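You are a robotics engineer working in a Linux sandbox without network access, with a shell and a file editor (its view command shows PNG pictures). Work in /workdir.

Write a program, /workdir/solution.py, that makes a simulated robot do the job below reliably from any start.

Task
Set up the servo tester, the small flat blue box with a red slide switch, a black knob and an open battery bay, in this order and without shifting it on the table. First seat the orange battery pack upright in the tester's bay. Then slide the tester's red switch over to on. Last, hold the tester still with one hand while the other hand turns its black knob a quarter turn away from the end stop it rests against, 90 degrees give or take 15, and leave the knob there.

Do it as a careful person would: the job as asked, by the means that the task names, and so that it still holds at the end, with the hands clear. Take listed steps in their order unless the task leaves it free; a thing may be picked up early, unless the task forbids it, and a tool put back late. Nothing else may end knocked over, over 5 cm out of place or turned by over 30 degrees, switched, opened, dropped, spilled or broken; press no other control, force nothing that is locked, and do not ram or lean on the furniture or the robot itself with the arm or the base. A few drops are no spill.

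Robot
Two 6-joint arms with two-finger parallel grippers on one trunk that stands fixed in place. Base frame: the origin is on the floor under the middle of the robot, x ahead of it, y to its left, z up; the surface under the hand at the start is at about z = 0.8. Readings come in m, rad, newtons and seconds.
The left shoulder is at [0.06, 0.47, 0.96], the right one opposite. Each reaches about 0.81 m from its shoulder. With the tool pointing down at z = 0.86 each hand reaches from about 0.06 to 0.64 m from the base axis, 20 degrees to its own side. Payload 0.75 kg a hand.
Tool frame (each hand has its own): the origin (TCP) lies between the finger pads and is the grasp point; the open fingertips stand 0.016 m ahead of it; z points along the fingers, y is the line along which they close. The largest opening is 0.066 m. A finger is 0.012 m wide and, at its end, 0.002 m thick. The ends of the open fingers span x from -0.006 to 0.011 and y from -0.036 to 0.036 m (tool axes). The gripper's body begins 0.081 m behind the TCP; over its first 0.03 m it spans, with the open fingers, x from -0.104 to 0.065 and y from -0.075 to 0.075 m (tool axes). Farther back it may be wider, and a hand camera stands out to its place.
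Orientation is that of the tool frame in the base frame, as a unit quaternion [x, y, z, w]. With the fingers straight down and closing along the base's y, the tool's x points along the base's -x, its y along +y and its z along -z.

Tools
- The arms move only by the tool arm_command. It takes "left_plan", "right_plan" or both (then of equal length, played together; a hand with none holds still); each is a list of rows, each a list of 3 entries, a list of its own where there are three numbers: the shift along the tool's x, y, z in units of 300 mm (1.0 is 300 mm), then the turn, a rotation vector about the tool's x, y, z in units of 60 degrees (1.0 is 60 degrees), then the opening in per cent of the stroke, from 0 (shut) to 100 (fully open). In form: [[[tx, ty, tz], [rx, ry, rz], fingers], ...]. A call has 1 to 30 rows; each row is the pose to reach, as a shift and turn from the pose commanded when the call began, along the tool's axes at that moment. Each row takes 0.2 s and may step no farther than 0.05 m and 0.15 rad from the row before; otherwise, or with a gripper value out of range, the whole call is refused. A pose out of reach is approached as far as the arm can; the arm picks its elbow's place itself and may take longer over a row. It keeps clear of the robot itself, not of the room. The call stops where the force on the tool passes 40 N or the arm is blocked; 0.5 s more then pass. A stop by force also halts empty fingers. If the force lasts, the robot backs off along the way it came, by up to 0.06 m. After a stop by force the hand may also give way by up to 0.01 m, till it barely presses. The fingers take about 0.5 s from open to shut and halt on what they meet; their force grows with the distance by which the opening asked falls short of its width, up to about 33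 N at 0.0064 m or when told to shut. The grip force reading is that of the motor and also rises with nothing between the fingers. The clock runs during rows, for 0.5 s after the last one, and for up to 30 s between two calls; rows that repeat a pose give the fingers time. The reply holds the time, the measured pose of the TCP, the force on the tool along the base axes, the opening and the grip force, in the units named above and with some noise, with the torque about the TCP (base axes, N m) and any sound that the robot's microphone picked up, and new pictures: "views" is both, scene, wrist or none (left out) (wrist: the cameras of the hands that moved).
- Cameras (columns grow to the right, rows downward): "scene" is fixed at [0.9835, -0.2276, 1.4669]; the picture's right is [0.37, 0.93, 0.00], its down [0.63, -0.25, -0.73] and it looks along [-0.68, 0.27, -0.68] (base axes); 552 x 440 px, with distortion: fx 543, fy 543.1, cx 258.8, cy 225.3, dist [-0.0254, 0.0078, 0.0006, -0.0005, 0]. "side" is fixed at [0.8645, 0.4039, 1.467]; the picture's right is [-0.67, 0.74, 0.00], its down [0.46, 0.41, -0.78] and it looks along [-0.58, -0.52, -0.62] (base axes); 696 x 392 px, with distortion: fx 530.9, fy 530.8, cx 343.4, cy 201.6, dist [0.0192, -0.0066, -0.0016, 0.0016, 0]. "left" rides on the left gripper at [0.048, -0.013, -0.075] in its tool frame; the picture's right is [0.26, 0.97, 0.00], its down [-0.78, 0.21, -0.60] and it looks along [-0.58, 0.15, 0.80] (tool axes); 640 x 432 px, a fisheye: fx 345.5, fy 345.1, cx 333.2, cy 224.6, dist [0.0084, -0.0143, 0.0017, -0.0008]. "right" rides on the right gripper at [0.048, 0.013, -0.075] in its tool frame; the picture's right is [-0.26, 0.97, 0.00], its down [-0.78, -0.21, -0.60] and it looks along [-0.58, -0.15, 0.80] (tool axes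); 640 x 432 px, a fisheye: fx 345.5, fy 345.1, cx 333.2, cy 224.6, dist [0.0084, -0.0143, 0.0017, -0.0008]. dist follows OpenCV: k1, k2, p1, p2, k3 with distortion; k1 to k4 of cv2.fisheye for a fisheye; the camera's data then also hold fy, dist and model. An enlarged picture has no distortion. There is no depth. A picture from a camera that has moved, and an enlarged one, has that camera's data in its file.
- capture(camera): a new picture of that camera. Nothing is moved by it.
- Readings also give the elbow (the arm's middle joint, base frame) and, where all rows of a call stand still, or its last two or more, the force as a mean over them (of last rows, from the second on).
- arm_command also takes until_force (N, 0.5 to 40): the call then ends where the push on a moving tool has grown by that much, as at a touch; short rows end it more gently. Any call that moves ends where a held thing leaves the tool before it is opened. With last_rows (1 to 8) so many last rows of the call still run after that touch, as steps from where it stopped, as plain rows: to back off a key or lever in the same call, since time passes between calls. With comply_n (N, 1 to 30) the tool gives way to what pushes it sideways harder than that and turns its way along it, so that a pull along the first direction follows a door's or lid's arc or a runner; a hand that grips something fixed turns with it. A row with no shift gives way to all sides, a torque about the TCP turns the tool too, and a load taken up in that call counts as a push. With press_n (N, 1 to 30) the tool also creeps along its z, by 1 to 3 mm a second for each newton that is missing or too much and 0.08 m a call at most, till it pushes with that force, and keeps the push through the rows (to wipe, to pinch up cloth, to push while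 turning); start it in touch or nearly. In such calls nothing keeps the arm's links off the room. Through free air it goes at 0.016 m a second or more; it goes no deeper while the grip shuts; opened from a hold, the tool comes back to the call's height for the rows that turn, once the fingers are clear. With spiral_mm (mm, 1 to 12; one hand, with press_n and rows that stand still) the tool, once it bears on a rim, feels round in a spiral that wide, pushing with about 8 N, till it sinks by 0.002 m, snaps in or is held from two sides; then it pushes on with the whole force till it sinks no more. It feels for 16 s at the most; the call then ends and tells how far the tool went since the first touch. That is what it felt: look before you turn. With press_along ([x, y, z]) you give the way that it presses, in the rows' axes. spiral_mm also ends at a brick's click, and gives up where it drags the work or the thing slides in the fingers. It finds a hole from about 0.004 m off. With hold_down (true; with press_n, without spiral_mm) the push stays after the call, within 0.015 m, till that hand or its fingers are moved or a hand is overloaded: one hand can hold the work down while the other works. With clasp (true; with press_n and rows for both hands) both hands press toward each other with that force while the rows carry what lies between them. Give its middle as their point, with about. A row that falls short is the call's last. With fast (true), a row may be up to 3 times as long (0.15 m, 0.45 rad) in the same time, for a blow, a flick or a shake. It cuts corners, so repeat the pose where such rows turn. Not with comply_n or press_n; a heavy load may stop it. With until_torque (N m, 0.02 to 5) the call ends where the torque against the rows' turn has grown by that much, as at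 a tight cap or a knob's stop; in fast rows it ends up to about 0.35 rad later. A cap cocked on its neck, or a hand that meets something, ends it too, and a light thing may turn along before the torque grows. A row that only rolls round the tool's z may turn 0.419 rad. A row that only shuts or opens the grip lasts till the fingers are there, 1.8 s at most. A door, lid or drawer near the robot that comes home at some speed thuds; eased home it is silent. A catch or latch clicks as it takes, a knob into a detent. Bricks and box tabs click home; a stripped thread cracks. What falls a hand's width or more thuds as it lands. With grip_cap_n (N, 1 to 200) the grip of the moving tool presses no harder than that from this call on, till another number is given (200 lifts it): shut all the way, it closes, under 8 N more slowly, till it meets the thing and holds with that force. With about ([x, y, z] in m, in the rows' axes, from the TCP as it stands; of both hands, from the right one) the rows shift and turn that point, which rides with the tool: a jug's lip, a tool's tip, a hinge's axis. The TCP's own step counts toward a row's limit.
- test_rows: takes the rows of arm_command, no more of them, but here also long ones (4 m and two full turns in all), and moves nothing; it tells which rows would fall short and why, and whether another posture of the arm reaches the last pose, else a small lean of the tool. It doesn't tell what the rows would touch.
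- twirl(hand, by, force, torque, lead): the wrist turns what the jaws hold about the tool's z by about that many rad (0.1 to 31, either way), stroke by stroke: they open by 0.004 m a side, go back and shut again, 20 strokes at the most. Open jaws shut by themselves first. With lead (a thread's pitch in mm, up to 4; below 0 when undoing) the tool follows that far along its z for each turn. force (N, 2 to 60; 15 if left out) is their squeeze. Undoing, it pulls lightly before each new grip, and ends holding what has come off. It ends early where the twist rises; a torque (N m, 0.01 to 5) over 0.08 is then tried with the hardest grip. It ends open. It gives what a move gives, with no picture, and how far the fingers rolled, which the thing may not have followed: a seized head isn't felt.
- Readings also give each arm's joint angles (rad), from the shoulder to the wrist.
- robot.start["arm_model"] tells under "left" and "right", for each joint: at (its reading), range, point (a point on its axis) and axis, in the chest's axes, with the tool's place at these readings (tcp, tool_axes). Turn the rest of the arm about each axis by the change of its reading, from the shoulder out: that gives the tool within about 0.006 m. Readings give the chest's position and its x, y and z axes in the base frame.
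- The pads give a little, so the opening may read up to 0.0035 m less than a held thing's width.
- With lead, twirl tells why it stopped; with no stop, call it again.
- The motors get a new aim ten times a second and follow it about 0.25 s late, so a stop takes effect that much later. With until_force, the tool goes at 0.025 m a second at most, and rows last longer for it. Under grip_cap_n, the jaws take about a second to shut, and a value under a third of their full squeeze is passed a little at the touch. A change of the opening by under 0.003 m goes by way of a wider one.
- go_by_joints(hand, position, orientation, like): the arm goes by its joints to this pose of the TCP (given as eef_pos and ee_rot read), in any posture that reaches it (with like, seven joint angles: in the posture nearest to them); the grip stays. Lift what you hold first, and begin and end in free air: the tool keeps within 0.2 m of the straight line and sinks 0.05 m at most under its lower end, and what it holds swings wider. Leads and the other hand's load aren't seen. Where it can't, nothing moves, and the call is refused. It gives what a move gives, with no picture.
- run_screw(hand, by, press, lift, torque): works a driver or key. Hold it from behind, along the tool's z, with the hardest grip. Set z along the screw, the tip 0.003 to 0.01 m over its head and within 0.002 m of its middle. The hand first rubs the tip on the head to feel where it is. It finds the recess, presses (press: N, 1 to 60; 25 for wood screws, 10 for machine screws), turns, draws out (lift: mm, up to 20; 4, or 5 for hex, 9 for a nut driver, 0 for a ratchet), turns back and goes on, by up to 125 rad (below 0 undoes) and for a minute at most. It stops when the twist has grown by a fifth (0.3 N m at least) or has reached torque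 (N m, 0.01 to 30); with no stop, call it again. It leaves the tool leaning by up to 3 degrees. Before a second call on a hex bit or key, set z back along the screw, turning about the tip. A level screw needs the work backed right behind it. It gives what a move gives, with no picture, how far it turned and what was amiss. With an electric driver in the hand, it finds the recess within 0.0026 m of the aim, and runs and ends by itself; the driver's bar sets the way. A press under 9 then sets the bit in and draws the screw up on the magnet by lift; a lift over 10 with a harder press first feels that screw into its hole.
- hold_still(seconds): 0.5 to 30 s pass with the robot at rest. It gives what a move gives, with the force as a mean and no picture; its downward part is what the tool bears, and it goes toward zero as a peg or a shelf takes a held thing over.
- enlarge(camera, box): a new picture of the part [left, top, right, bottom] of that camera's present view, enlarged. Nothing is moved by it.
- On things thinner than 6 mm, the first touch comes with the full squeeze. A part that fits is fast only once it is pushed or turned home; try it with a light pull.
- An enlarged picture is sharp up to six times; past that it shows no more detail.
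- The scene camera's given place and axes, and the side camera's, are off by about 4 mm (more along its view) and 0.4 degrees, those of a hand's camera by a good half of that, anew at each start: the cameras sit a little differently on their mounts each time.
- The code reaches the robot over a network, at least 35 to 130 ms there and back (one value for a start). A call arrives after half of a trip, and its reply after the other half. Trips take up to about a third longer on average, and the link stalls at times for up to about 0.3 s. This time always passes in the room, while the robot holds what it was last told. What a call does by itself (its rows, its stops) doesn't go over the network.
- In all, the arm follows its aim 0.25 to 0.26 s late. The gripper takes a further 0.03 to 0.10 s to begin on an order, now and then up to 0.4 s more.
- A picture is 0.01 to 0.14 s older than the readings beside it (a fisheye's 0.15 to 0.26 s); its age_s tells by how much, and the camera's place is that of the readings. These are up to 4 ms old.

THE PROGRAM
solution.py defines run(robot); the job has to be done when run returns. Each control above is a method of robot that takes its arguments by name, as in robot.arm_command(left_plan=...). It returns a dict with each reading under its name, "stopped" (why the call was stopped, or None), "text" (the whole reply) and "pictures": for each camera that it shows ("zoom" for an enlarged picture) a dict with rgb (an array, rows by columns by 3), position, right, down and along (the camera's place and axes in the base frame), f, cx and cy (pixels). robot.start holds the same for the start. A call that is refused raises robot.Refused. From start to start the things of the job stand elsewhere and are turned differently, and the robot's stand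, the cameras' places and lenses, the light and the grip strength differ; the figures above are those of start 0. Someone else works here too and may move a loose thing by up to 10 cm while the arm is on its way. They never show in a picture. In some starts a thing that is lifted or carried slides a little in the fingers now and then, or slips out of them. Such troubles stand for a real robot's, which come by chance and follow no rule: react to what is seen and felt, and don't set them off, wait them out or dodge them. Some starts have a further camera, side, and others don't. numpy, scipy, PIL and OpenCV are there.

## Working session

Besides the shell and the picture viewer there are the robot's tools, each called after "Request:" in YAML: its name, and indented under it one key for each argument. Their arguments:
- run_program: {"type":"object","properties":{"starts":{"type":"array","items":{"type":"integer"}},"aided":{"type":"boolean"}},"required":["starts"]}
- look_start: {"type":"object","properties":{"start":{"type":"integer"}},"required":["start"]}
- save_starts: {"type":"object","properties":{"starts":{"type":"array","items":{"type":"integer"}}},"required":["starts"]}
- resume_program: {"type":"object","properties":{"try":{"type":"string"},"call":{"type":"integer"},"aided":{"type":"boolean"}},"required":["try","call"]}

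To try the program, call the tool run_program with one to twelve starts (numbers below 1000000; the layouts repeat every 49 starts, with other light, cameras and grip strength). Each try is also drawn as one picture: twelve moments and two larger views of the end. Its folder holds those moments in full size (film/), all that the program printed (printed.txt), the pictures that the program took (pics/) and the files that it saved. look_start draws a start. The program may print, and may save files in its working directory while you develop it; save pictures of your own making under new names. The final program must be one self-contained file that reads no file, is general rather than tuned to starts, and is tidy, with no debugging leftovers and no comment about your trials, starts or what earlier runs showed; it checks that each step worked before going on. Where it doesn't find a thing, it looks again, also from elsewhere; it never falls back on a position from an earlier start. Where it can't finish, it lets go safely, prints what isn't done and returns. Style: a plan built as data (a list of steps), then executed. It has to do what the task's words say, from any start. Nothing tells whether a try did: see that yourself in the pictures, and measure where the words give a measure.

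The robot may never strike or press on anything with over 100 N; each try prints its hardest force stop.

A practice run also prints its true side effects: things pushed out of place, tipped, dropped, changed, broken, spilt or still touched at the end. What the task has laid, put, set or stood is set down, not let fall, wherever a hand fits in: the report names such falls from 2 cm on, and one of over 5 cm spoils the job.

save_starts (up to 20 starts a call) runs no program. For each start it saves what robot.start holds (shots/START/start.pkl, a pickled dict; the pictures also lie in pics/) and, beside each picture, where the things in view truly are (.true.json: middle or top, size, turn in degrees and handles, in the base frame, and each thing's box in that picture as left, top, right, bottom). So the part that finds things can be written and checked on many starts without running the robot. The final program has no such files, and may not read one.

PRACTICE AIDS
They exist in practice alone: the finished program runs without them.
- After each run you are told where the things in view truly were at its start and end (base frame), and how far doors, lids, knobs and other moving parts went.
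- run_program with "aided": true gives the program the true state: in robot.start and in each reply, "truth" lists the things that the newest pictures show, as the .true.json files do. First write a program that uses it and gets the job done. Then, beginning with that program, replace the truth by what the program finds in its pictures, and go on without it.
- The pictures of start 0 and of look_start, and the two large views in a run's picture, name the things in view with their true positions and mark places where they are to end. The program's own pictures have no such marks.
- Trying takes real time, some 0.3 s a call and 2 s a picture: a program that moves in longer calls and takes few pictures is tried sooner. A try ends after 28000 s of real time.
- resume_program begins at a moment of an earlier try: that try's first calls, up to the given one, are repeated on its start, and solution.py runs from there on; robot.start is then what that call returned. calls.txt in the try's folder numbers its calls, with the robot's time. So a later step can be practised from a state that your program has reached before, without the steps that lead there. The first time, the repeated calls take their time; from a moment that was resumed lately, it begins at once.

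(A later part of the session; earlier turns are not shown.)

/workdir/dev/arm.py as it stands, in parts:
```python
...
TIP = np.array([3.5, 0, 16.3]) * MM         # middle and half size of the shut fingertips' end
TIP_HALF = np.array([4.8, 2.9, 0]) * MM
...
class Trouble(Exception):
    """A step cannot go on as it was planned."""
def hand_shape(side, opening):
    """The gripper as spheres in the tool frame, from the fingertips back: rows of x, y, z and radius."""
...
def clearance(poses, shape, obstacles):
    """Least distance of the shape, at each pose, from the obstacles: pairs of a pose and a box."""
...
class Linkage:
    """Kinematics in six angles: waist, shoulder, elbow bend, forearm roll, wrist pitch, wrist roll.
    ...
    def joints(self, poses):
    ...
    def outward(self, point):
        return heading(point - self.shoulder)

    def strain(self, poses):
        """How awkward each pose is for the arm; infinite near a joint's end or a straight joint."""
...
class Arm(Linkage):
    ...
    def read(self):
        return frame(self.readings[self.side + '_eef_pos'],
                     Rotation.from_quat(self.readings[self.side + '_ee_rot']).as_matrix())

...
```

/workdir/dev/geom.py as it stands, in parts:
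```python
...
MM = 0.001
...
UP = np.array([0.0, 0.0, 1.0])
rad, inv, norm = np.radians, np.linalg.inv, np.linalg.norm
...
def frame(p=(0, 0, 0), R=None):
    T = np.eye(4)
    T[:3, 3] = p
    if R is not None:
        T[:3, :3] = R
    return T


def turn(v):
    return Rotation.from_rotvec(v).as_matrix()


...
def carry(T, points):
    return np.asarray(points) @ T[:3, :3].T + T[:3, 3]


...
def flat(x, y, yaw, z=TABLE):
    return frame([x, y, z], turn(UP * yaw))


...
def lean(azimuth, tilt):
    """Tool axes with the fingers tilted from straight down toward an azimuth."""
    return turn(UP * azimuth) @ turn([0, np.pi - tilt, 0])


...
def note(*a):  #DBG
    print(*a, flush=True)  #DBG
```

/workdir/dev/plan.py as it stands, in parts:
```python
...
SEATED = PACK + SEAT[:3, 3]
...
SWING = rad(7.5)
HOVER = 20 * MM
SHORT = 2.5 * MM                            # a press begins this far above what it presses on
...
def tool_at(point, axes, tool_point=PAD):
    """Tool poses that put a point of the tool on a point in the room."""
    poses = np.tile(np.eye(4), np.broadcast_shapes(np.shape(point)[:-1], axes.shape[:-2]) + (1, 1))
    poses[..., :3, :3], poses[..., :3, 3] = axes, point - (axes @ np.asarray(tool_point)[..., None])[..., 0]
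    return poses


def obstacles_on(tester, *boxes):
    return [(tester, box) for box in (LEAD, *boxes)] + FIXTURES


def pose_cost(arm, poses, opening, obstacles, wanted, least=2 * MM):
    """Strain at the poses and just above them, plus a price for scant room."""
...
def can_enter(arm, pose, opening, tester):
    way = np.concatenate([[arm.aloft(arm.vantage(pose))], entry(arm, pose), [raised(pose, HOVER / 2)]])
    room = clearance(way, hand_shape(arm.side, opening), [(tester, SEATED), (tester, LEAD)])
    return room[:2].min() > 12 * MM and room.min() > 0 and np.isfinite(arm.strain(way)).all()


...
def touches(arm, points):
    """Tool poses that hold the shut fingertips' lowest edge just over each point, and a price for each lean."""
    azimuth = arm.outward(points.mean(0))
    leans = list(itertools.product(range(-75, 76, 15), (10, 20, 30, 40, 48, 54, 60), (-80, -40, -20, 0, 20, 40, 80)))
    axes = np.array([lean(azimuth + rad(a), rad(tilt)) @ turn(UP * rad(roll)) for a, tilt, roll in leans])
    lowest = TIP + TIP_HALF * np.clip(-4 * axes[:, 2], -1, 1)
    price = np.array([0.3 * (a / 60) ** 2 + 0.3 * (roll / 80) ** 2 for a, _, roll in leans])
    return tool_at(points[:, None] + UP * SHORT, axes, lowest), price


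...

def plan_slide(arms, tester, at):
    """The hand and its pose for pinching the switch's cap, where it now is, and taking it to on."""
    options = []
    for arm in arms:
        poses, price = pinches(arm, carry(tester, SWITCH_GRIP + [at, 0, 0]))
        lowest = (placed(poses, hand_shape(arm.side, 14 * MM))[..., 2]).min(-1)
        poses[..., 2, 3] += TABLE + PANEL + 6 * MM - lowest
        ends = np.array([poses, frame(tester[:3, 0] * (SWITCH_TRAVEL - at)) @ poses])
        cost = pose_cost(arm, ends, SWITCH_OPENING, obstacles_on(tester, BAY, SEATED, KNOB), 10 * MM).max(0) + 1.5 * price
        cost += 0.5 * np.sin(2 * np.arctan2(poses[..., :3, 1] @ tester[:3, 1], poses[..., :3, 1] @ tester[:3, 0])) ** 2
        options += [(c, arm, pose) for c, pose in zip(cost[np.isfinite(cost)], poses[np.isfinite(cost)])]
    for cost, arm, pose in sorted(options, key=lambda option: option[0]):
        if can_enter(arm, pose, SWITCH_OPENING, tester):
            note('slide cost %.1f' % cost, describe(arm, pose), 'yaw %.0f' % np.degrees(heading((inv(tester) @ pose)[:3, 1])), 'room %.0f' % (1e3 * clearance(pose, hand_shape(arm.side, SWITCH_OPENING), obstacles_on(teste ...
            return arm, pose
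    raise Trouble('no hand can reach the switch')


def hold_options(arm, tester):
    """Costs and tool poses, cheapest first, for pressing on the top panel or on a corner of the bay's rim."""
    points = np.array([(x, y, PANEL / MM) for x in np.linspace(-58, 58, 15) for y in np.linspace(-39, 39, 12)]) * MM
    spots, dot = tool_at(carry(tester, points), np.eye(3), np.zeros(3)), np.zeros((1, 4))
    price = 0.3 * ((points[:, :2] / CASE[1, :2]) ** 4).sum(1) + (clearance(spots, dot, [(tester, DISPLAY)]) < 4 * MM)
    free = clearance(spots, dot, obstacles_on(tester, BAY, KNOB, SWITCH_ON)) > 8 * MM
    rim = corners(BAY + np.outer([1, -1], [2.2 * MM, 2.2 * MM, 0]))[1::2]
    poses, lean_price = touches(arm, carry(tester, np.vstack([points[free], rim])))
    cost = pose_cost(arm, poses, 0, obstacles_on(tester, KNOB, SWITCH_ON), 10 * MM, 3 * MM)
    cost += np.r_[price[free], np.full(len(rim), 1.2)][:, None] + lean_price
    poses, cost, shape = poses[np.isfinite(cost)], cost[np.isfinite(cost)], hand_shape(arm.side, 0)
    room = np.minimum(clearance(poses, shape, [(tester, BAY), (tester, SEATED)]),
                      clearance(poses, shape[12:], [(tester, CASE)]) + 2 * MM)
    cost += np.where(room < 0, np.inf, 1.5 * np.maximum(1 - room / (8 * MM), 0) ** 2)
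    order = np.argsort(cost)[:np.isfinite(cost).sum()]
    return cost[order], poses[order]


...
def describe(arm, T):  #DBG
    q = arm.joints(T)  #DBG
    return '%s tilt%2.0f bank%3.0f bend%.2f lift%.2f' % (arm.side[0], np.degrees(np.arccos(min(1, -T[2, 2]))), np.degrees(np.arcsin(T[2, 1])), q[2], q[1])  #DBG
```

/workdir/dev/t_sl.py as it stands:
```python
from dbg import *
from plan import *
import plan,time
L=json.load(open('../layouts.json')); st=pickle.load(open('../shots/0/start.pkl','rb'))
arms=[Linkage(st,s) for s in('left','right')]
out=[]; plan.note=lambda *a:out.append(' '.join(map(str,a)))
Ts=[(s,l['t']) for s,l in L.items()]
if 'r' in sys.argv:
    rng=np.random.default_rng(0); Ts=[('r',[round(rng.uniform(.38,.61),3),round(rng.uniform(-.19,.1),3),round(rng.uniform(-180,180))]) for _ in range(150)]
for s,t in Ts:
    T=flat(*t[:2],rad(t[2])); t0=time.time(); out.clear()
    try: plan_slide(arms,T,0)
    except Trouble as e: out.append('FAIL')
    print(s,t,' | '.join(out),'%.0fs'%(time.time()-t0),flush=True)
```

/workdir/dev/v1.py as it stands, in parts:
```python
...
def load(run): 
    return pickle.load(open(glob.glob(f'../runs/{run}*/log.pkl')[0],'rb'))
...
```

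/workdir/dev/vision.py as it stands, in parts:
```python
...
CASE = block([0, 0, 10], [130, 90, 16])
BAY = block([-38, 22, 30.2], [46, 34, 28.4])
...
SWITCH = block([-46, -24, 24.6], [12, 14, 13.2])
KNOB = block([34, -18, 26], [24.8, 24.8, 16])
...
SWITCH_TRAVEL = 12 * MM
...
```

View /tmp/a.png

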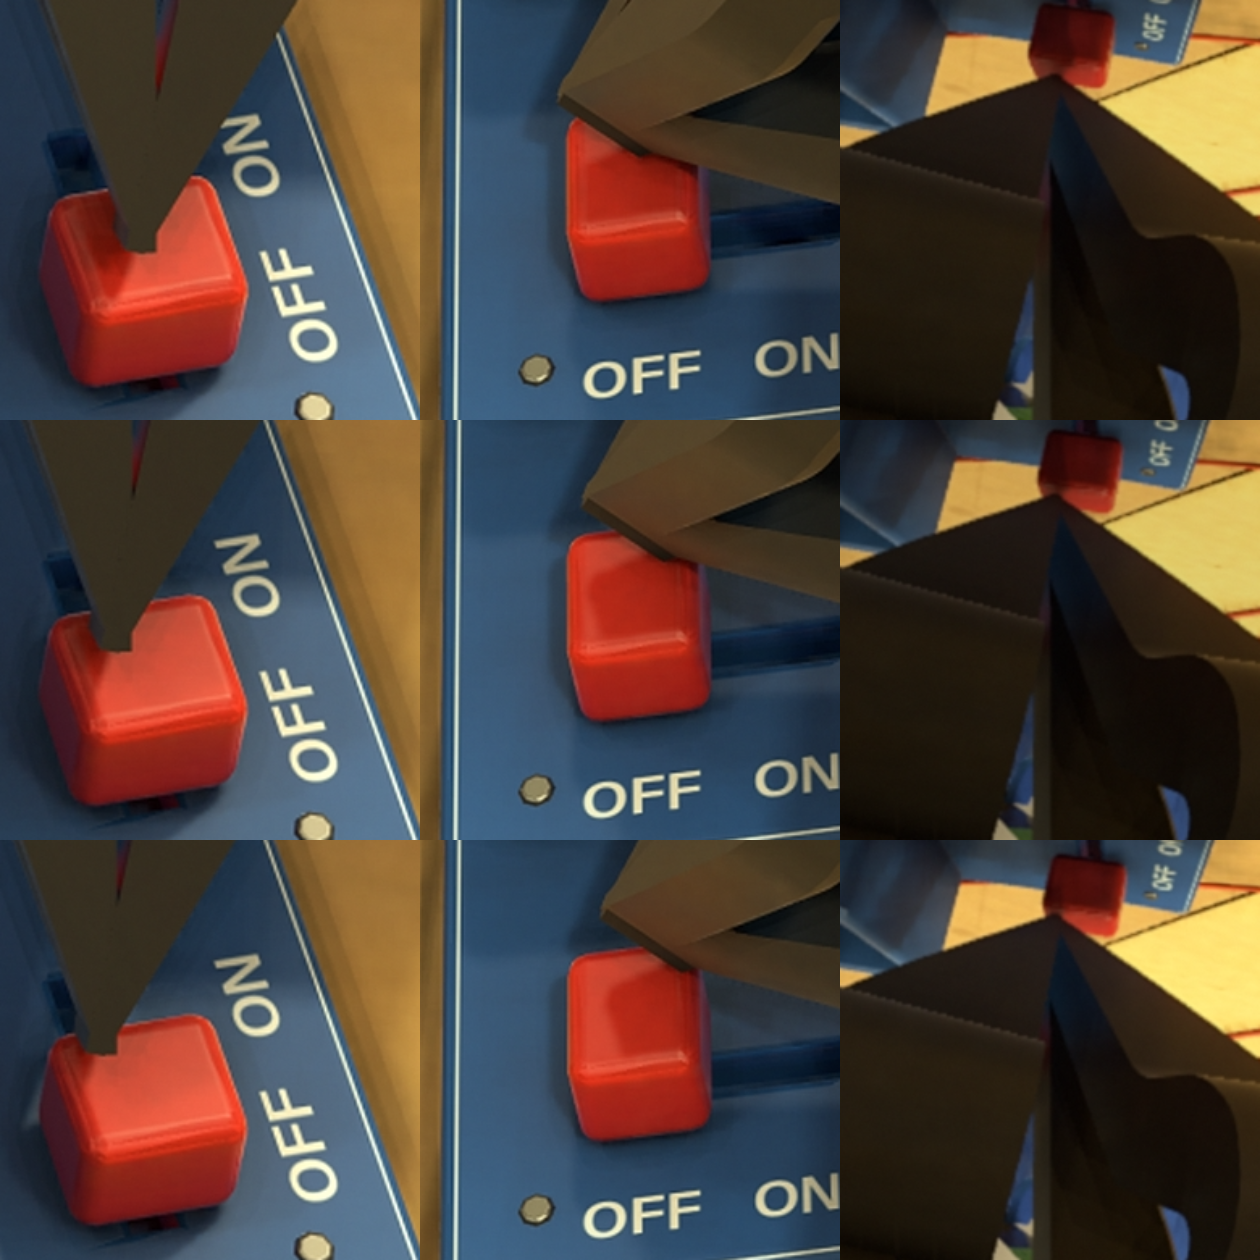

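```bash
cd /workdir/dev; cp ../dev_bak1/plan.py plan.py; python3 - <<'E'
s=open('plan.py').read()
a=s.index('def plan_slide'); b=s.index('def hold_options')
new='''def plan_slide(arms, tester, at):
    """The hand and its pose, with shut fingertips just behind the switch's cap, for pushing that to on."""
    way, cap = tester[:3, 0], SWITCH + [at, 0, 0]
    options = []
    for arm in arms:
        poses, price = touches(arm, carry(tester, [[cap[0, 0], cap.mean(0)[1], PUSH_HEIGHT]]))
        poses, shape = poses[0], hand_shape(arm.side, 0)
        poses[:, :3, 3] += np.outer(poses[:, :3, 2] @ tester[:3, 1] * 4 * MM, tester[:3, 1])
        for _ in range(60):
            poses[clearance(poses, shape[:20], [(tester, cap)]) < PUSH_GAP, :3, 3] -= way * 0.5 * MM
        ends = np.array([poses, frame(way * (SWITCH_TRAVEL - at + 2 * PUSH_GAP)) @ poses])
        cost = pose_cost(arm, ends, 0, obstacles_on(tester, BAY, SEATED, KNOB), 12 * MM).max(0) + price
        cost += 1.5 * np.maximum(1 - clearance(ends[1], shape[6:], [(tester, CASE)]) / (5 * MM), 0) ** 2
        cost += 2.5 * np.minimum(poses[:, :3, 2] @ way - 0.2, 0) ** 2
        options += [(c, arm, pose) for c, pose in zip(cost, poses) if np.isfinite(c)]
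    for cost, arm, pose in sorted(options, key=lambda option: option[0]):
        if can_enter(arm, pose, 0, tester):
            note('slide cost %.1f' % cost, describe(arm, pose), 'z', np.round((inv(tester) @ pose)[:3, 2], 2), 'tip', np.round(carry(inv(tester) @ pose, TIP) * 1e3), 'room %.0f' % (1e3 * clearance(pose, hand_shape(arm.side, 0), obstacles_on(tester, BAY, SEATED, KNOB))))  #DBG
            return arm, pose
    raise Trouble('no hand can reach the switch')


'''
s=s[:a]+new+s[b:]
s=s.replace("HOVER = 20 * MM","PUSH_HEIGHT, PUSH_GAP = 23 * MM, 2.5 * MM\nHOVER = 20 * MM")
s=s.replace("return tool_at(points[:, None] + UP * SHORT, axes, lowest), price","return tool_at(points[:, None], axes, lowest), price")
s=s.replace("touches(arm, carry(tester, np.vstack([points[free], rim])))","touches(arm, carry(tester, np.vstack([points[free], rim])) + UP * SHORT)")
open('plan.py','w').write(s)
E
python3 t_sl.py; python3 t_sl.py r | sort -k7 -n | tail -15;  python3 t_sl.py r | grep FAIL
```

```text
0 [0.59, -0.045, 14.0] slide cost 0.3 r tilt30 bank  0 bend1.12 lift0.91 z [ 0.45  0.21 -0.87] tip [-60. -21.  25.] room 17 0s
1 [0.49, 0.0, 119.0] slide cost 2.2 r tilt54 bank 53 bend0.91 lift1.13 z [ 0.69 -0.42 -0.59] tip [-58. -29.  26.] room 13 0s
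2 [0.506, -0.139, 95.0] slide cost 0.6 r tilt10 bank 10 bend1.00 lift0.93 z [ 0.16 -0.06 -0.98] tip [-61. -25.  23.] room 12 0s
3 [0.459, -0.079, -127.0] slide cost 0.3 l tilt30 bank  0 bend0.91 lift1.02 z [ 0.11  0.49 -0.87] tip [-61. -18.  25.] room 18 0s
4 [0.452, -0.005, 99.0] slide cost 0.8 r tilt30 bank 10 bend0.87 lift1.04 z [ 0.5   0.05 -0.87] tip [-60. -23.  26.] room 18 0s
5 [0.467, 0.013, 8.0] slide cost 0.1 r tilt20 bank  0 bend1.16 lift0.86 z [ 0.25  0.24 -0.94] tip [-61. -20.  25.] room 15 0s
6 [0.407, 0.027, -87.0] slide cost 0.1 l tilt20 bank  0 bend1.52 lift0.66 z [ 0.21  0.27 -0.94] tip [-61. -19.  25.] room 15 0s
7 [0.472, -0.099, -102.0] slide cost 0.4 l tilt30 bank  0 bend0.89 lift1.03 z [ 0.32  0.38 -0.87] tip [-60. -19.  25.] room 18 0s
8 [0.377, -0.053, -68.0] slide cost 0.2 l tilt20 bank  7 bend1.28 lift0.80 z [ 0.32  0.13 -0.94] tip [-60. -22.  25.] room 13 0s
9 [0.483, -0.095, -75.0] slide cost 0.3 r tilt10 bank  3 bend0.86 lift1.01 z [-0.05  0.17 -0.98] tip [-63. -20.  24.] room 13 0s
10 [0.554, -0.102, 7.0] slide cost 0.2 r tilt20 bank  0 bend1.26 lift0.81 z [ 0.24  0.24 -0.94] tip [-61. -20.  25.] room 15 0s
11 [0.566, -0.141, 160.0] slide cost 5.0 r tilt40 bank-39 bend0.54 lift1.25 z [-0.64 -0.06 -0.77] tip [-78. -26.  25.] room 5 0s
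12 [0.404, 0.093, -167.0] slide cost 0.2 l tilt10 bank  0 bend1.17 lift0.84 z [-0.02  0.17 -0.98] tip [-63. -20.  24.] room 11 0s
13 [0.563, -0.159, 148.0] FAIL 0s
14 [0.549, 0.033, -65.0] slide cost 0.2 l tilt20 bank  7 bend1.02 lift0.93 z [ 0.27  0.21 -0.94] tip [-61. -21.  25.] room 15 0s
15 [0.526, -0.077, 138.0] FAIL 0s
16 [0.435, -0.093, -77.0] slide cost 0.3 r tilt10 bank  3 bend1.05 lift0.90 z [-0.07  0.16 -0.98] tip [-63. -20.  24.] room 11 0s
17 [0.535, -0.175, 0.0] slide cost 0.1 r tilt20 bank  0 bend1.54 lift0.65 z [ 0.23  0.25 -0.94] tip [-61. -20.  25.] room 15 0s
18 [0.535, 0.017, -22.0] slide cost 0.3 r tilt30 bank  0 bend0.94 lift1.00 z [ 0.16  0.47 -0.87] tip [-61. -18.  25.] room 18 0s
19 [0.477, 0.02, 121.0] slide cost 2.2 r tilt54 bank 53 bend0.86 lift1.16 z [ 0.69 -0.42 -0.59] tip [-58. -29.  26.] room 13 0s
20 [0.545, -0.154, -96.0] slide cost 0.5 r tilt20 bank  0 bend0.84 lift1.03 z [-0.09  0.33 -0.94] tip [-64. -18.  25.] room 16 0s
21 [0.545, 0.004, -63.0] slide cost 0.3 l tilt30 bank  0 bend1.16 lift0.89 z [ 0.47  0.16 -0.87] tip [-60. -22.  25.] room 17 0s
22 [0.485, 0.078, -34.0] slide cost 0.3 l tilt20 bank  7 bend1.37 lift0.75 z [ 0.33  0.11 -0.94] tip [-60. -22.  25.] room 13 0s
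23 [0.606, 0.059, -121.0] slide cost 0.5 l tilt30 bank  0 bend0.79 lift1.08 z [ 0.01  0.5  -0.87] tip [-62. -18.  25.] room 18 0s
24 [0.543, -0.053, -133.0] slide cost 0.7 l tilt40 bank  0 bend0.81 lift1.11 z [ 0.    0.64 -0.77] tip [-63. -18.  26.] room 19 0s
25 [0.409, -0.117, -72.0] slide cost 0.2 r tilt10 bank  0 bend1.27 lift0.79 z [-0.01  0.17 -0.98] tip [-63. -20.  24.] room 12 0s
26 [0.497, 0.047, 1.0] slide cost 0.3 r tilt30 bank  0 bend1.07 lift0.94 z [ 0.32  0.39 -0.87] tip [-60. -19.  25.] room 18 0s
27 [0.456, -0.127, -139.0] slide cost 0.7 l tilt40 bank  0 bend0.80 lift1.11 z [ 0.04  0.64 -0.77] tip [-63. -18.  26.] room 19 0s
28 [0.563, -0.138, 65.0] slide cost 0.5 r tilt30 bank 10 bend1.19 lift0.87 z [ 0.49  0.08 -0.87] tip [-60. -23.  26.] room 18 0s
29 [0.519, -0.163, 178.0] slide cost 2.1 r tilt30 bank-29 bend0.80 lift1.08 z [-0.49  0.09 -0.87] tip [-72. -24.  25.] room 11 0s
30 [0.418, -0.082, -86.0] slide cost 0.2 l tilt20 bank  0 bend1.00 lift0.94 z [ 0.24  0.24 -0.94] tip [-61. -20.  25.] room 15 0s
31 [0.527, 0.089, -29.0] slide cost 0.3 l tilt20 bank  7 bend1.23 lift0.82 z [ 0.33  0.1  -0.94] tip [-60. -23.  25.] room 13 0s
32 [0.559, -0.01, 98.0] slide cost 1.8 r tilt54 bank 53 bend0.73 lift1.22 z [ 0.78 -0.21 -0.59] tip [-57. -27.  26.] room 18 0s
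33 [0.407, -0.025, -77.0] slide cost 0.2 l tilt20 bank  7 bend1.33 lift0.77 z [ 0.27  0.2  -0.94] tip [-61. -21.  25.] room 15 0s
34 [0.439, 0.005, -3.0] slide cost 0.1 r tilt20 bank  0 bend1.25 lift0.81 z [ 0.18  0.29 -0.94] tip [-62. -19.  25.] room 16 0s
35 [0.465, -0.132, 82.0] slide cost 0.5 r tilt10 bank 10 bend1.32 lift0.76 z [ 0.17 -0.05 -0.98] tip [-61. -25.  23.] room 11 0s
36 [0.503, -0.09, -11.0] slide cost 0.1 r tilt20 bank  0 bend1.39 lift0.74 z [ 0.2   0.28 -0.94] tip [-61. -19.  25.] room 16 0s
37 [0.569, -0.028, -9.0] slide cost 0.3 r tilt30 bank  0 bend1.08 lift0.93 z [ 0.31  0.4  -0.87] tip [-60. -19.  25.] room 18 0s
38 [0.406, -0.145, -143.0] slide cost 0.6 l tilt40 bank  0 bend0.84 lift1.09 z [ 0.2   0.61 -0.77] tip [-60. -18.  26.] room 19 0s
39 [0.445, -0.195, -174.0] slide cost 1.0 r tilt10 bank -6 bend1.01 lift0.93 z [-0.15  0.09 -0.98] tip [-64. -23.  23.] room 8 0s
r [0.578, -0.118, -129] slide cost 2.1 r tilt40 bank-13 bend0.79 lift1.12 z [-0.56  0.31 -0.77] tip [-70. -20.  26.] room 19 0s
r [0.579, 0.095, 165] slide cost 2.3 l tilt40 bank-13 bend0.69 lift1.17 z [-0.54  0.34 -0.77] tip [-70. -20.  26.] room 19 0s
r [0.584, -0.124, -135] slide cost 2.3 r tilt40 bank-13 bend0.74 lift1.15 z [-0.59  0.26 -0.77] tip [-71. -21.  26.] room 17 0s
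r [0.513, -0.015, 166] slide cost 2.4 l tilt48 bank-15 bend0.74 lift1.18 z [-0.53  0.52 -0.67] tip [-71. -19.  27.] room 21 0s
r [0.609, -0.098, -114] slide cost 2.4 r tilt48 bank-15 bend0.74 lift1.18 z [-0.54  0.51 -0.67] tip [-71. -19.  27.] room 21 0s
r [0.595, 0.047, -179] slide cost 2.5 l tilt48 bank-29 bend0.64 lift1.23 z [-0.48  0.57 -0.67] tip [-69. -19.  27.] room 22 0s
r [0.586, -0.021, -166] slide cost 2.6 l tilt54 bank-31 bend0.59 lift1.29 z [-0.31  0.75 -0.59] tip [-68. -18.  27.] room 22 0s
r [0.527, -0.112, -165] slide cost 2.7 r tilt40 bank-39 bend0.81 lift1.11 z [-0.64  0.08 -0.77] tip [-78. -25.  25.] room 14 0s
r [0.513, -0.135, 171] slide cost 2.8 r tilt40 bank-39 bend0.87 lift1.08 z [-0.64  0.02 -0.77] tip [-78. -25.  25.] room 10 0s
r [0.563, -0.123, -161] slide cost 2.9 r tilt40 bank  0 bend0.66 lift1.19 z [-0.62  0.15 -0.77] tip [-73. -23.  26.] room 10 0s
r [0.544, -0.025, 117] slide cost 3.0 r tilt60 bank 59 bend0.77 lift1.24 z [ 0.72 -0.49 -0.5 ] tip [-58. -29.  26.] room 9 0s
r [0.543, 0.039, 108] slide cost 3.1 r tilt60 bank 59 bend0.84 lift1.20 z [ 0.7  -0.51 -0.5 ] tip [-58. -29.  26.] room 9 0s
r [0.522, -0.079, 179] slide cost 3.3 l tilt60 bank-34 bend0.61 lift1.31 z [-0.44  0.75 -0.5 ] tip [-72. -19.  28.] room 23 0s
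r [0.6, 0.078, 89] slide cost 4.3 r tilt60 bank 59 bend0.65 lift1.29 z [ 0.73 -0.47 -0.5 ] tip [-58. -29.  26.] room 9 0s
r [0.504, -0.062, 155] slide cost 4.6 l tilt60 bank-17 bend0.57 lift1.33 z [-0.69  0.52 -0.5 ] tip [-79. -19.  28.] room 14 0s
r [0.554, -0.041, 154] FAIL 0s
r [0.569, -0.07, 119] FAIL 0s
r [0.597, -0.153, 131] FAIL 0s
r [0.581, -0.053, 149] FAIL 0s
r [0.566, -0.048, 176] FAIL 0s
r [0.574, -0.067, 173] FAIL 0s
r [0.59, -0.052, 131] FAIL 0s
r [0.595, 0.008, 117] FAIL 0s
r [0.608, -0.113, 119] FAIL 0s
r [0.606, 0.053, 100] FAIL 0s
```

```bash
cd /workdir/dev; cat > t_sl2.py <<'E'
from dbg import *
from plan import *
import plan,time
L=json.load(open('../layouts.json')); st=pickle.load(open('../shots/0/start.pkl','rb'))
arms=[Linkage(st,s) for s in('left','right')]
for s in sys.argv[1:]:
    t=L[s]['t']; tester=flat(*t[:2],rad(t[2])); way=tester[:3,0]; cap=SWITCH
    for arm in arms:
      for dy in (0,-4):
        p=carry(tester,[cap[0,0],cap.mean(0)[1]+dy*MM,.023]); az=arm.outward(p)
        leans=list(itertools.product(range(-90,91,8),range(4,65,4),range(-90,91,15)))
        axes=np.array([lean(az+rad(a),rad(t))@turn(UP*rad(r)) for a,t,r in leans])
        poses=tool_at(p,axes,TIP+TIP_HALF*np.clip(-4*axes[:,2],-1,1)); shape=hand_shape(arm.side,0)
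        ok=np.isfinite(arm.strain(poses)); poses=poses[ok]; leans=np.array(leans)[ok]
        if not ok.any(): continue
        poses[:, :3, 3] += np.outer(poses[:, :3, 2] @ tester[:3, 1] * 4 * MM, tester[:3, 1])
        for _ in range(60):
            poses[clearance(poses, shape[:20], [(tester, cap)]) < PUSH_GAP, :3, 3] -= way * 0.5 * MM
        ends=np.array([poses,frame(way*.0165)@poses])
        room=clearance(ends,shape,obstacles_on(tester,BAY,SEATED,KNOB)).min(0); st_=arm.strain(ends).max(0)
        q=arm.joints(ends)
        for lo in(.4,.5,.6,.7):
            m=(q[...,2].min(0)>lo)&np.isfinite(st_)
            if m.any():
                k=np.argmax(np.where(m,np.minimum(room,.012)-st_*1e-4,-1)); print(s,dy,lo,describe(arm,poses[k]),leans[k],'room %.1f'%(room[k]*1e3),'z',(inv(tester)@poses[k])[:3,2],'strain %.1f'%st_[k])
E
python3 t_sl2.py 11 13 15; cd ../dev_bak1; python3 t_plan.py 11 13 15 32
```

```text
11 0 0.4 r tilt44 bank-42 bend0.47 lift1.30 [-50  44 -75] room 8.2 z [-0.69 -0.01 -0.72] strain 2.2
11 0 0.5 r tilt44 bank-44 bend0.51 lift1.28 [-50  44 -90] room 5.7 z [-0.69 -0.01 -0.72] strain 1.8
11 0 0.6 r tilt40 bank-38 bend0.60 lift1.22 [-42  40 -75] room 3.6 z [-0.64 -0.1  -0.77] strain 1.2
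11 0 0.7 r tilt48 bank-46 bend0.73 lift1.19 [-42  48 -75] room 2.1 z [-0.73 -0.11 -0.67] strain 0.9
11 -4 0.4 r tilt44 bank-42 bend0.43 lift1.32 [-50  44 -75] room 8.2 z [-0.69 -0.01 -0.72] strain 2.6
11 -4 0.5 r tilt44 bank-42 bend0.64 lift1.22 [-42  44 -75] room 7.0 z [-0.69 -0.11 -0.72] strain 1.1
11 -4 0.6 r tilt44 bank-42 bend0.64 lift1.22 [-42  44 -75] room 7.0 z [-0.69 -0.11 -0.72] strain 1.1
11 -4 0.7 r tilt48 bank-46 bend0.70 lift1.20 [-42  48 -75] room 2.1 z [-0.73 -0.11 -0.67] strain 1.0
13 0 0.4 r tilt44 bank-42 bend0.51 lift1.28 [-58  44 -75] room 7.5 z [-0.69 -0.03 -0.72] strain 1.9
13 0 0.5 r tilt44 bank-42 bend0.51 lift1.28 [-58  44 -75] room 7.5 z [-0.69 -0.03 -0.72] strain 1.9
13 0 0.6 r tilt40 bank-38 bend0.66 lift1.19 [-50  40 -75] room 2.5 z [-0.63 -0.12 -0.77] strain 1.0
13 0 0.7 r tilt44 bank-42 bend0.71 lift1.18 [-50  44 -75] room 1.9 z [-0.68 -0.13 -0.72] strain 0.9
13 -4 0.4 r tilt44 bank-42 bend0.46 lift1.31 [-58  44 -75] room 8.2 z [-0.69 -0.03 -0.72] strain 2.3
13 -4 0.5 r tilt44 bank-42 bend0.68 lift1.20 [-50  44 -75] room 5.5 z [-0.68 -0.13 -0.72] strain 1.0
13 -4 0.6 r tilt44 bank-42 bend0.68 lift1.20 [-50  44 -75] room 5.5 z [-0.68 -0.13 -0.72] strain 1.0
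13 -4 0.7 r tilt48 bank-46 bend0.72 lift1.19 [-50  48 -75] room 2.1 z [-0.73 -0.14 -0.67] strain 1.0
15 0 0.4 r tilt64 bank 60 bend0.74 lift1.27 [54 64 75] room -1.8 z [ 0.6  -0.67 -0.44] strain 1.5
15 0 0.5 r tilt64 bank 60 bend0.74 lift1.27 [54 64 75] room -1.8 z [ 0.6  -0.67 -0.44] strain 1.5
15 0 0.6 r tilt64 bank 60 bend0.74 lift1.27 [54 64 75] room -1.8 z [ 0.6  -0.67 -0.44] strain 1.5
15 0 0.7 r tilt64 bank 60 bend0.74 lift1.27 [54 64 75] room -1.8 z [ 0.6  -0.67 -0.44] strain 1.5
15 -4 0.4 r tilt64 bank 60 bend0.71 lift1.29 [54 64 75] room -1.2 z [ 0.6  -0.67 -0.44] strain 1.6
15 -4 0.5 r tilt64 bank 60 bend0.71 lift1.29 [54 64 75] room -1.2 z [ 0.6  -0.67 -0.44] strain 1.6
15 -4 0.6 r tilt64 bank 60 bend0.71 lift1.29 [54 64 75] room -1.2 z [ 0.6  -0.67 -0.44] strain 1.6
15 -4 0.7 r tilt64 bank 60 bend0.71 lift1.29 [54 64 75] room -1.2 z [ 0.6  -0.67 -0.44] strain 1.6
11 slide cost 1.2 r tilt48 bank-47 bend0.83 lift1.12 | turn cost 5.0 r tilt16 bank 16 bend0.85 lift1.02 -45 hold l tilt60 bank 34 bend0.67 lift1.28 [ 57. -36.  25.] 2s
13 slide cost 1.5 r tilt30 bank-29 bend0.68 lift1.12 | turn cost 4.6 r tilt 9 bank  8 bend0.69 lift1.10 -45 hold l tilt60 bank-34 bend0.73 lift1.25 [ 55. -38.  25.] 1s
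15 slide cost 3.0 l tilt60 bank 34 bend0.51 lift1.34 | turn cost 3.2 l tilt40 bank  0 bend0.75 lift1.14 -45 hold r tilt48 bank 47 bend0.76 lift1.18 [-58. -28.  23.] 1s
32 slide cost 1.9 r tilt60 bank 59 bend0.74 lift1.23 | turn cost 3.2 l tilt45 bank -8 bend0.98 lift1.05 -45 hold r tilt40 bank 24 bend0.82 lift1.11 [-55. -35.  24.] 0s
```

```bash
cd /workdir/dev; cat > t_sl2.py <<'E'
from dbg import *
from plan import *
import plan,time
L=json.load(open('../layouts.json')); st=pickle.load(open('../shots/0/start.pkl','rb'))
arms=[Linkage(st,s) for s in('left','right')]
Ts=[L[s]['t'] for s in('1','11','13','15','32')]+[[0.554,-0.041,154],[.569,-.07,119],[.595,.008,117]]
for t in Ts:
    tester=flat(*t[:2],rad(t[2])); way=tester[:3,0]; cap=SWITCH; print(t)
    for arm in arms:
      for op,f in ((0,0),(.04,1),(.04,-1),(.066,1),(.066,-1)):
        p=carry(tester,[cap[0,0],cap.mean(0)[1]-2*MM,.023]); az=arm.outward(p)
        leans=list(itertools.product(range(-90,91,8),range(4,65,4),range(-90,91,15)))
        axes=np.array([lean(az+rad(a),rad(t))@turn(UP*rad(r)) for a,t,r in leans])
        poses=tool_at(p,axes,TIP+[0,f*(op/2+.001),0]+TIP_HALF*np.clip(-4*axes[:,2],-1,1)*[1,f==0,1]); shape=hand_shape(arm.side,op)
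        ok=np.isfinite(arm.strain(poses)); poses=poses[ok]; leans=np.array(leans)[ok]
        if not ok.any(): continue
        poses[:, :3, 3] += np.outer(poses[:, :3, 2] @ tester[:3, 1] * 4 * MM, tester[:3, 1])
        for _ in range(60):
            poses[clearance(poses, shape[:20], [(tester, cap)]) < PUSH_GAP, :3, 3] -= way * 0.5 * MM
        ends=np.array([poses,frame(way*.0165)@poses])
        room=np.minimum(clearance(ends,shape,obstacles_on(tester,BAY,SEATED,KNOB)).min(0),clearance(ends,shape,[(tester,CASE)]).min(0)*3); st_=arm.strain(ends).max(0)
        q=arm.joints(ends)
        for lo in(.6,):
            m=(q[...,2].min(0)>lo)&np.isfinite(st_)
            if m.any():
                k=np.argmax(np.where(m,np.minimum(room,.008)-st_*1e-3,-1))
                if room[k]>0: print('   ',op,f,describe(arm,poses[k]),leans[k],'room %.1f'%(room[k]*1e3),'z',(inv(tester)@poses[k])[:3,2],'y',(inv(tester)@poses[k])[:3,1],'strain %.1f'%st_[k])
E
python3 t_sl2.py
```

```text
[0.49, 0.0, 119.0]
    0 0 l tilt52 bank-43 bend0.73 lift1.21 [-18  52 -60] room 8.0 z [-0.79  0.05 -0.62] y [ 0.5  -0.53 -0.68] strain 1.2
    0.04 1 l tilt64 bank-60 bend0.61 lift1.31 [-34  64 -75] room 9.5 z [-0.85  0.3  -0.44] y [ 0.31 -0.39 -0.87] strain 2.1
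    0.04 -1 l tilt44 bank-20 bend0.66 lift1.22 [-18  44 -30] room 8.1 z [-0.69  0.04 -0.72] y [ 0.31 -0.89 -0.35] strain 1.1
    0.066 1 l tilt56 bank-56 bend0.66 lift1.23 [-18  56 -90] room 7.5 z [-0.83  0.05 -0.56] y [ 0.56 -0.03 -0.83] strain 1.6
    0.066 -1 l tilt52 bank  0 bend0.63 lift1.25 [-18  52   0] room 8.0 z [-0.79  0.05 -0.62] y [-0.06 -1.    0.  ] strain 1.5
    0 0 r tilt56 bank 53 bend0.88 lift1.16 [46 56 75] room 8.0 z [ 0.71 -0.42 -0.56] y [ 0.6  -0.05  0.8 ] strain 1.0
    0.04 1 r tilt20 bank 20 bend0.66 lift1.14 [30 20 90] room 5.4 z [ 0.24 -0.25 -0.94] y [ 0.65 -0.68  0.34] strain 0.7
    0.04 -1 r tilt56 bank 56 bend0.69 lift1.23 [54 56 90] room 8.2 z [ 0.77 -0.32 -0.56] y [ 0.52 -0.21  0.83] strain 1.3
    0.066 1 r tilt12 bank 12 bend0.65 lift1.13 [-2 12 75] room 4.6 z [ 0.04 -0.2  -0.98] y [ 0.44 -0.87  0.2 ] strain 0.8
    0.066 -1 r tilt32 bank 22 bend0.73 lift1.10 [30 32 45] room 7.9 z [ 0.36 -0.38 -0.85] y [0.93 0.05 0.37] strain 0.6
[0.566, -0.141, 160.0]
    0 0 r tilt44 bank-42 bend0.66 lift1.21 [-42  44 -75] room 5.1 z [-0.69 -0.11 -0.72] y [ 0.73 -0.15 -0.67] strain 1.1
    0.04 -1 r tilt44 bank-29 bend0.66 lift1.22 [-42  44 -45] room 1.0 z [-0.69 -0.11 -0.72] y [ 0.61 -0.62 -0.49] strain 1.1
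    0.066 1 r tilt32 bank  0 bend0.82 lift1.07 [-18  32   0] room 4.9 z [-0.45 -0.29 -0.85] y [ 0.54 -0.84  0.  ] strain 0.4
[0.563, -0.159, 148.0]
    0 0 r tilt44 bank-42 bend0.69 lift1.19 [-50  44 -75] room 3.8 z [-0.68 -0.13 -0.72] y [ 0.73 -0.13 -0.67] strain 0.9
    0.066 1 r tilt28 bank  7 bend0.94 lift1.01 [-18  28  15] room 4.9 z [-0.35 -0.32 -0.88] y [ 0.49 -0.87  0.12] strain 0.3
    0.066 -1 r tilt40 bank 19 bend0.66 lift1.17 [62 40 30] room 2.7 z [ 0.35 -0.54 -0.77] y [0.94 0.14 0.32] strain 1.0
[0.526, -0.077, 138.0]
    0.04 -1 r tilt44 bank 37 bend0.62 lift1.20 [54 44 60] room 0.1 z [ 0.46 -0.52 -0.72] y [ 0.79 -0.13  0.6 ] strain 1.2
    0.066 1 r tilt32 bank  0 bend0.87 lift1.05 [-42  32   0] room 4.7 z [-0.43 -0.31 -0.85] y [ 0.59 -0.81  0.  ] strain 0.4
    0.066 -1 r tilt36 bank 17 bend0.78 lift1.09 [46 36 30] room 3.6 z [ 0.33 -0.49 -0.81] y [0.94 0.15 0.29] strain 0.5
[0.559, -0.01, 98.0]
    0 0 r tilt48 bank 48 bend0.80 lift1.16 [38 48 90] room 9.3 z [ 0.69 -0.28 -0.67] y [ 0.62 -0.25  0.74] strain 0.9
    0.04 1 r tilt48 bank 22 bend0.70 lift1.22 [38 48 30] room 7.0 z [ 0.69 -0.28 -0.67] y [0.64 0.68 0.37] strain 1.2
    0.04 -1 r tilt56 bank 56 bend0.84 lift1.15 [38 56 90] room 8.5 z [ 0.77 -0.31 -0.56] y [ 0.52 -0.21  0.83] strain 1.0
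    0.066 1 r tilt56 bank-12 bend0.68 lift1.24 [ 38  56 -15] room 4.3 z [ 0.77 -0.31 -0.56] y [ 0.23  0.95 -0.21] strain 1.6
    0.066 -1 r tilt56 bank 53 bend0.94 lift1.08 [30 56 75] room 8.1 z [ 0.72 -0.42 -0.56] y [ 0.6  -0.05  0.8 ] strain 1.0
[0.554, -0.041, 154]
[0.569, -0.07, 119]
    0 0 r tilt60 bank 57 bend0.74 lift1.25 [46 60 75] room 2.9 z [ 0.67 -0.55 -0.5 ] y [ 0.54 -0.11  0.84] strain 1.3
    0.04 -1 r tilt40 bank 34 bend0.62 lift1.19 [38 40 60] room 2.0 z [ 0.43 -0.47 -0.77] y [ 0.82 -0.15  0.56] strain 1.1
    0.066 1 r tilt28 bank 14 bend0.72 lift1.13 [-42  28  30] room 2.5 z [-0.29 -0.37 -0.88] y [ 0.42 -0.88  0.23] strain 0.6
    0.066 -1 r tilt36 bank 17 bend0.73 lift1.12 [30 36 30] room 3.9 z [ 0.33 -0.49 -0.81] y [0.94 0.16 0.29] strain 0.7
[0.595, 0.008, 117]
```

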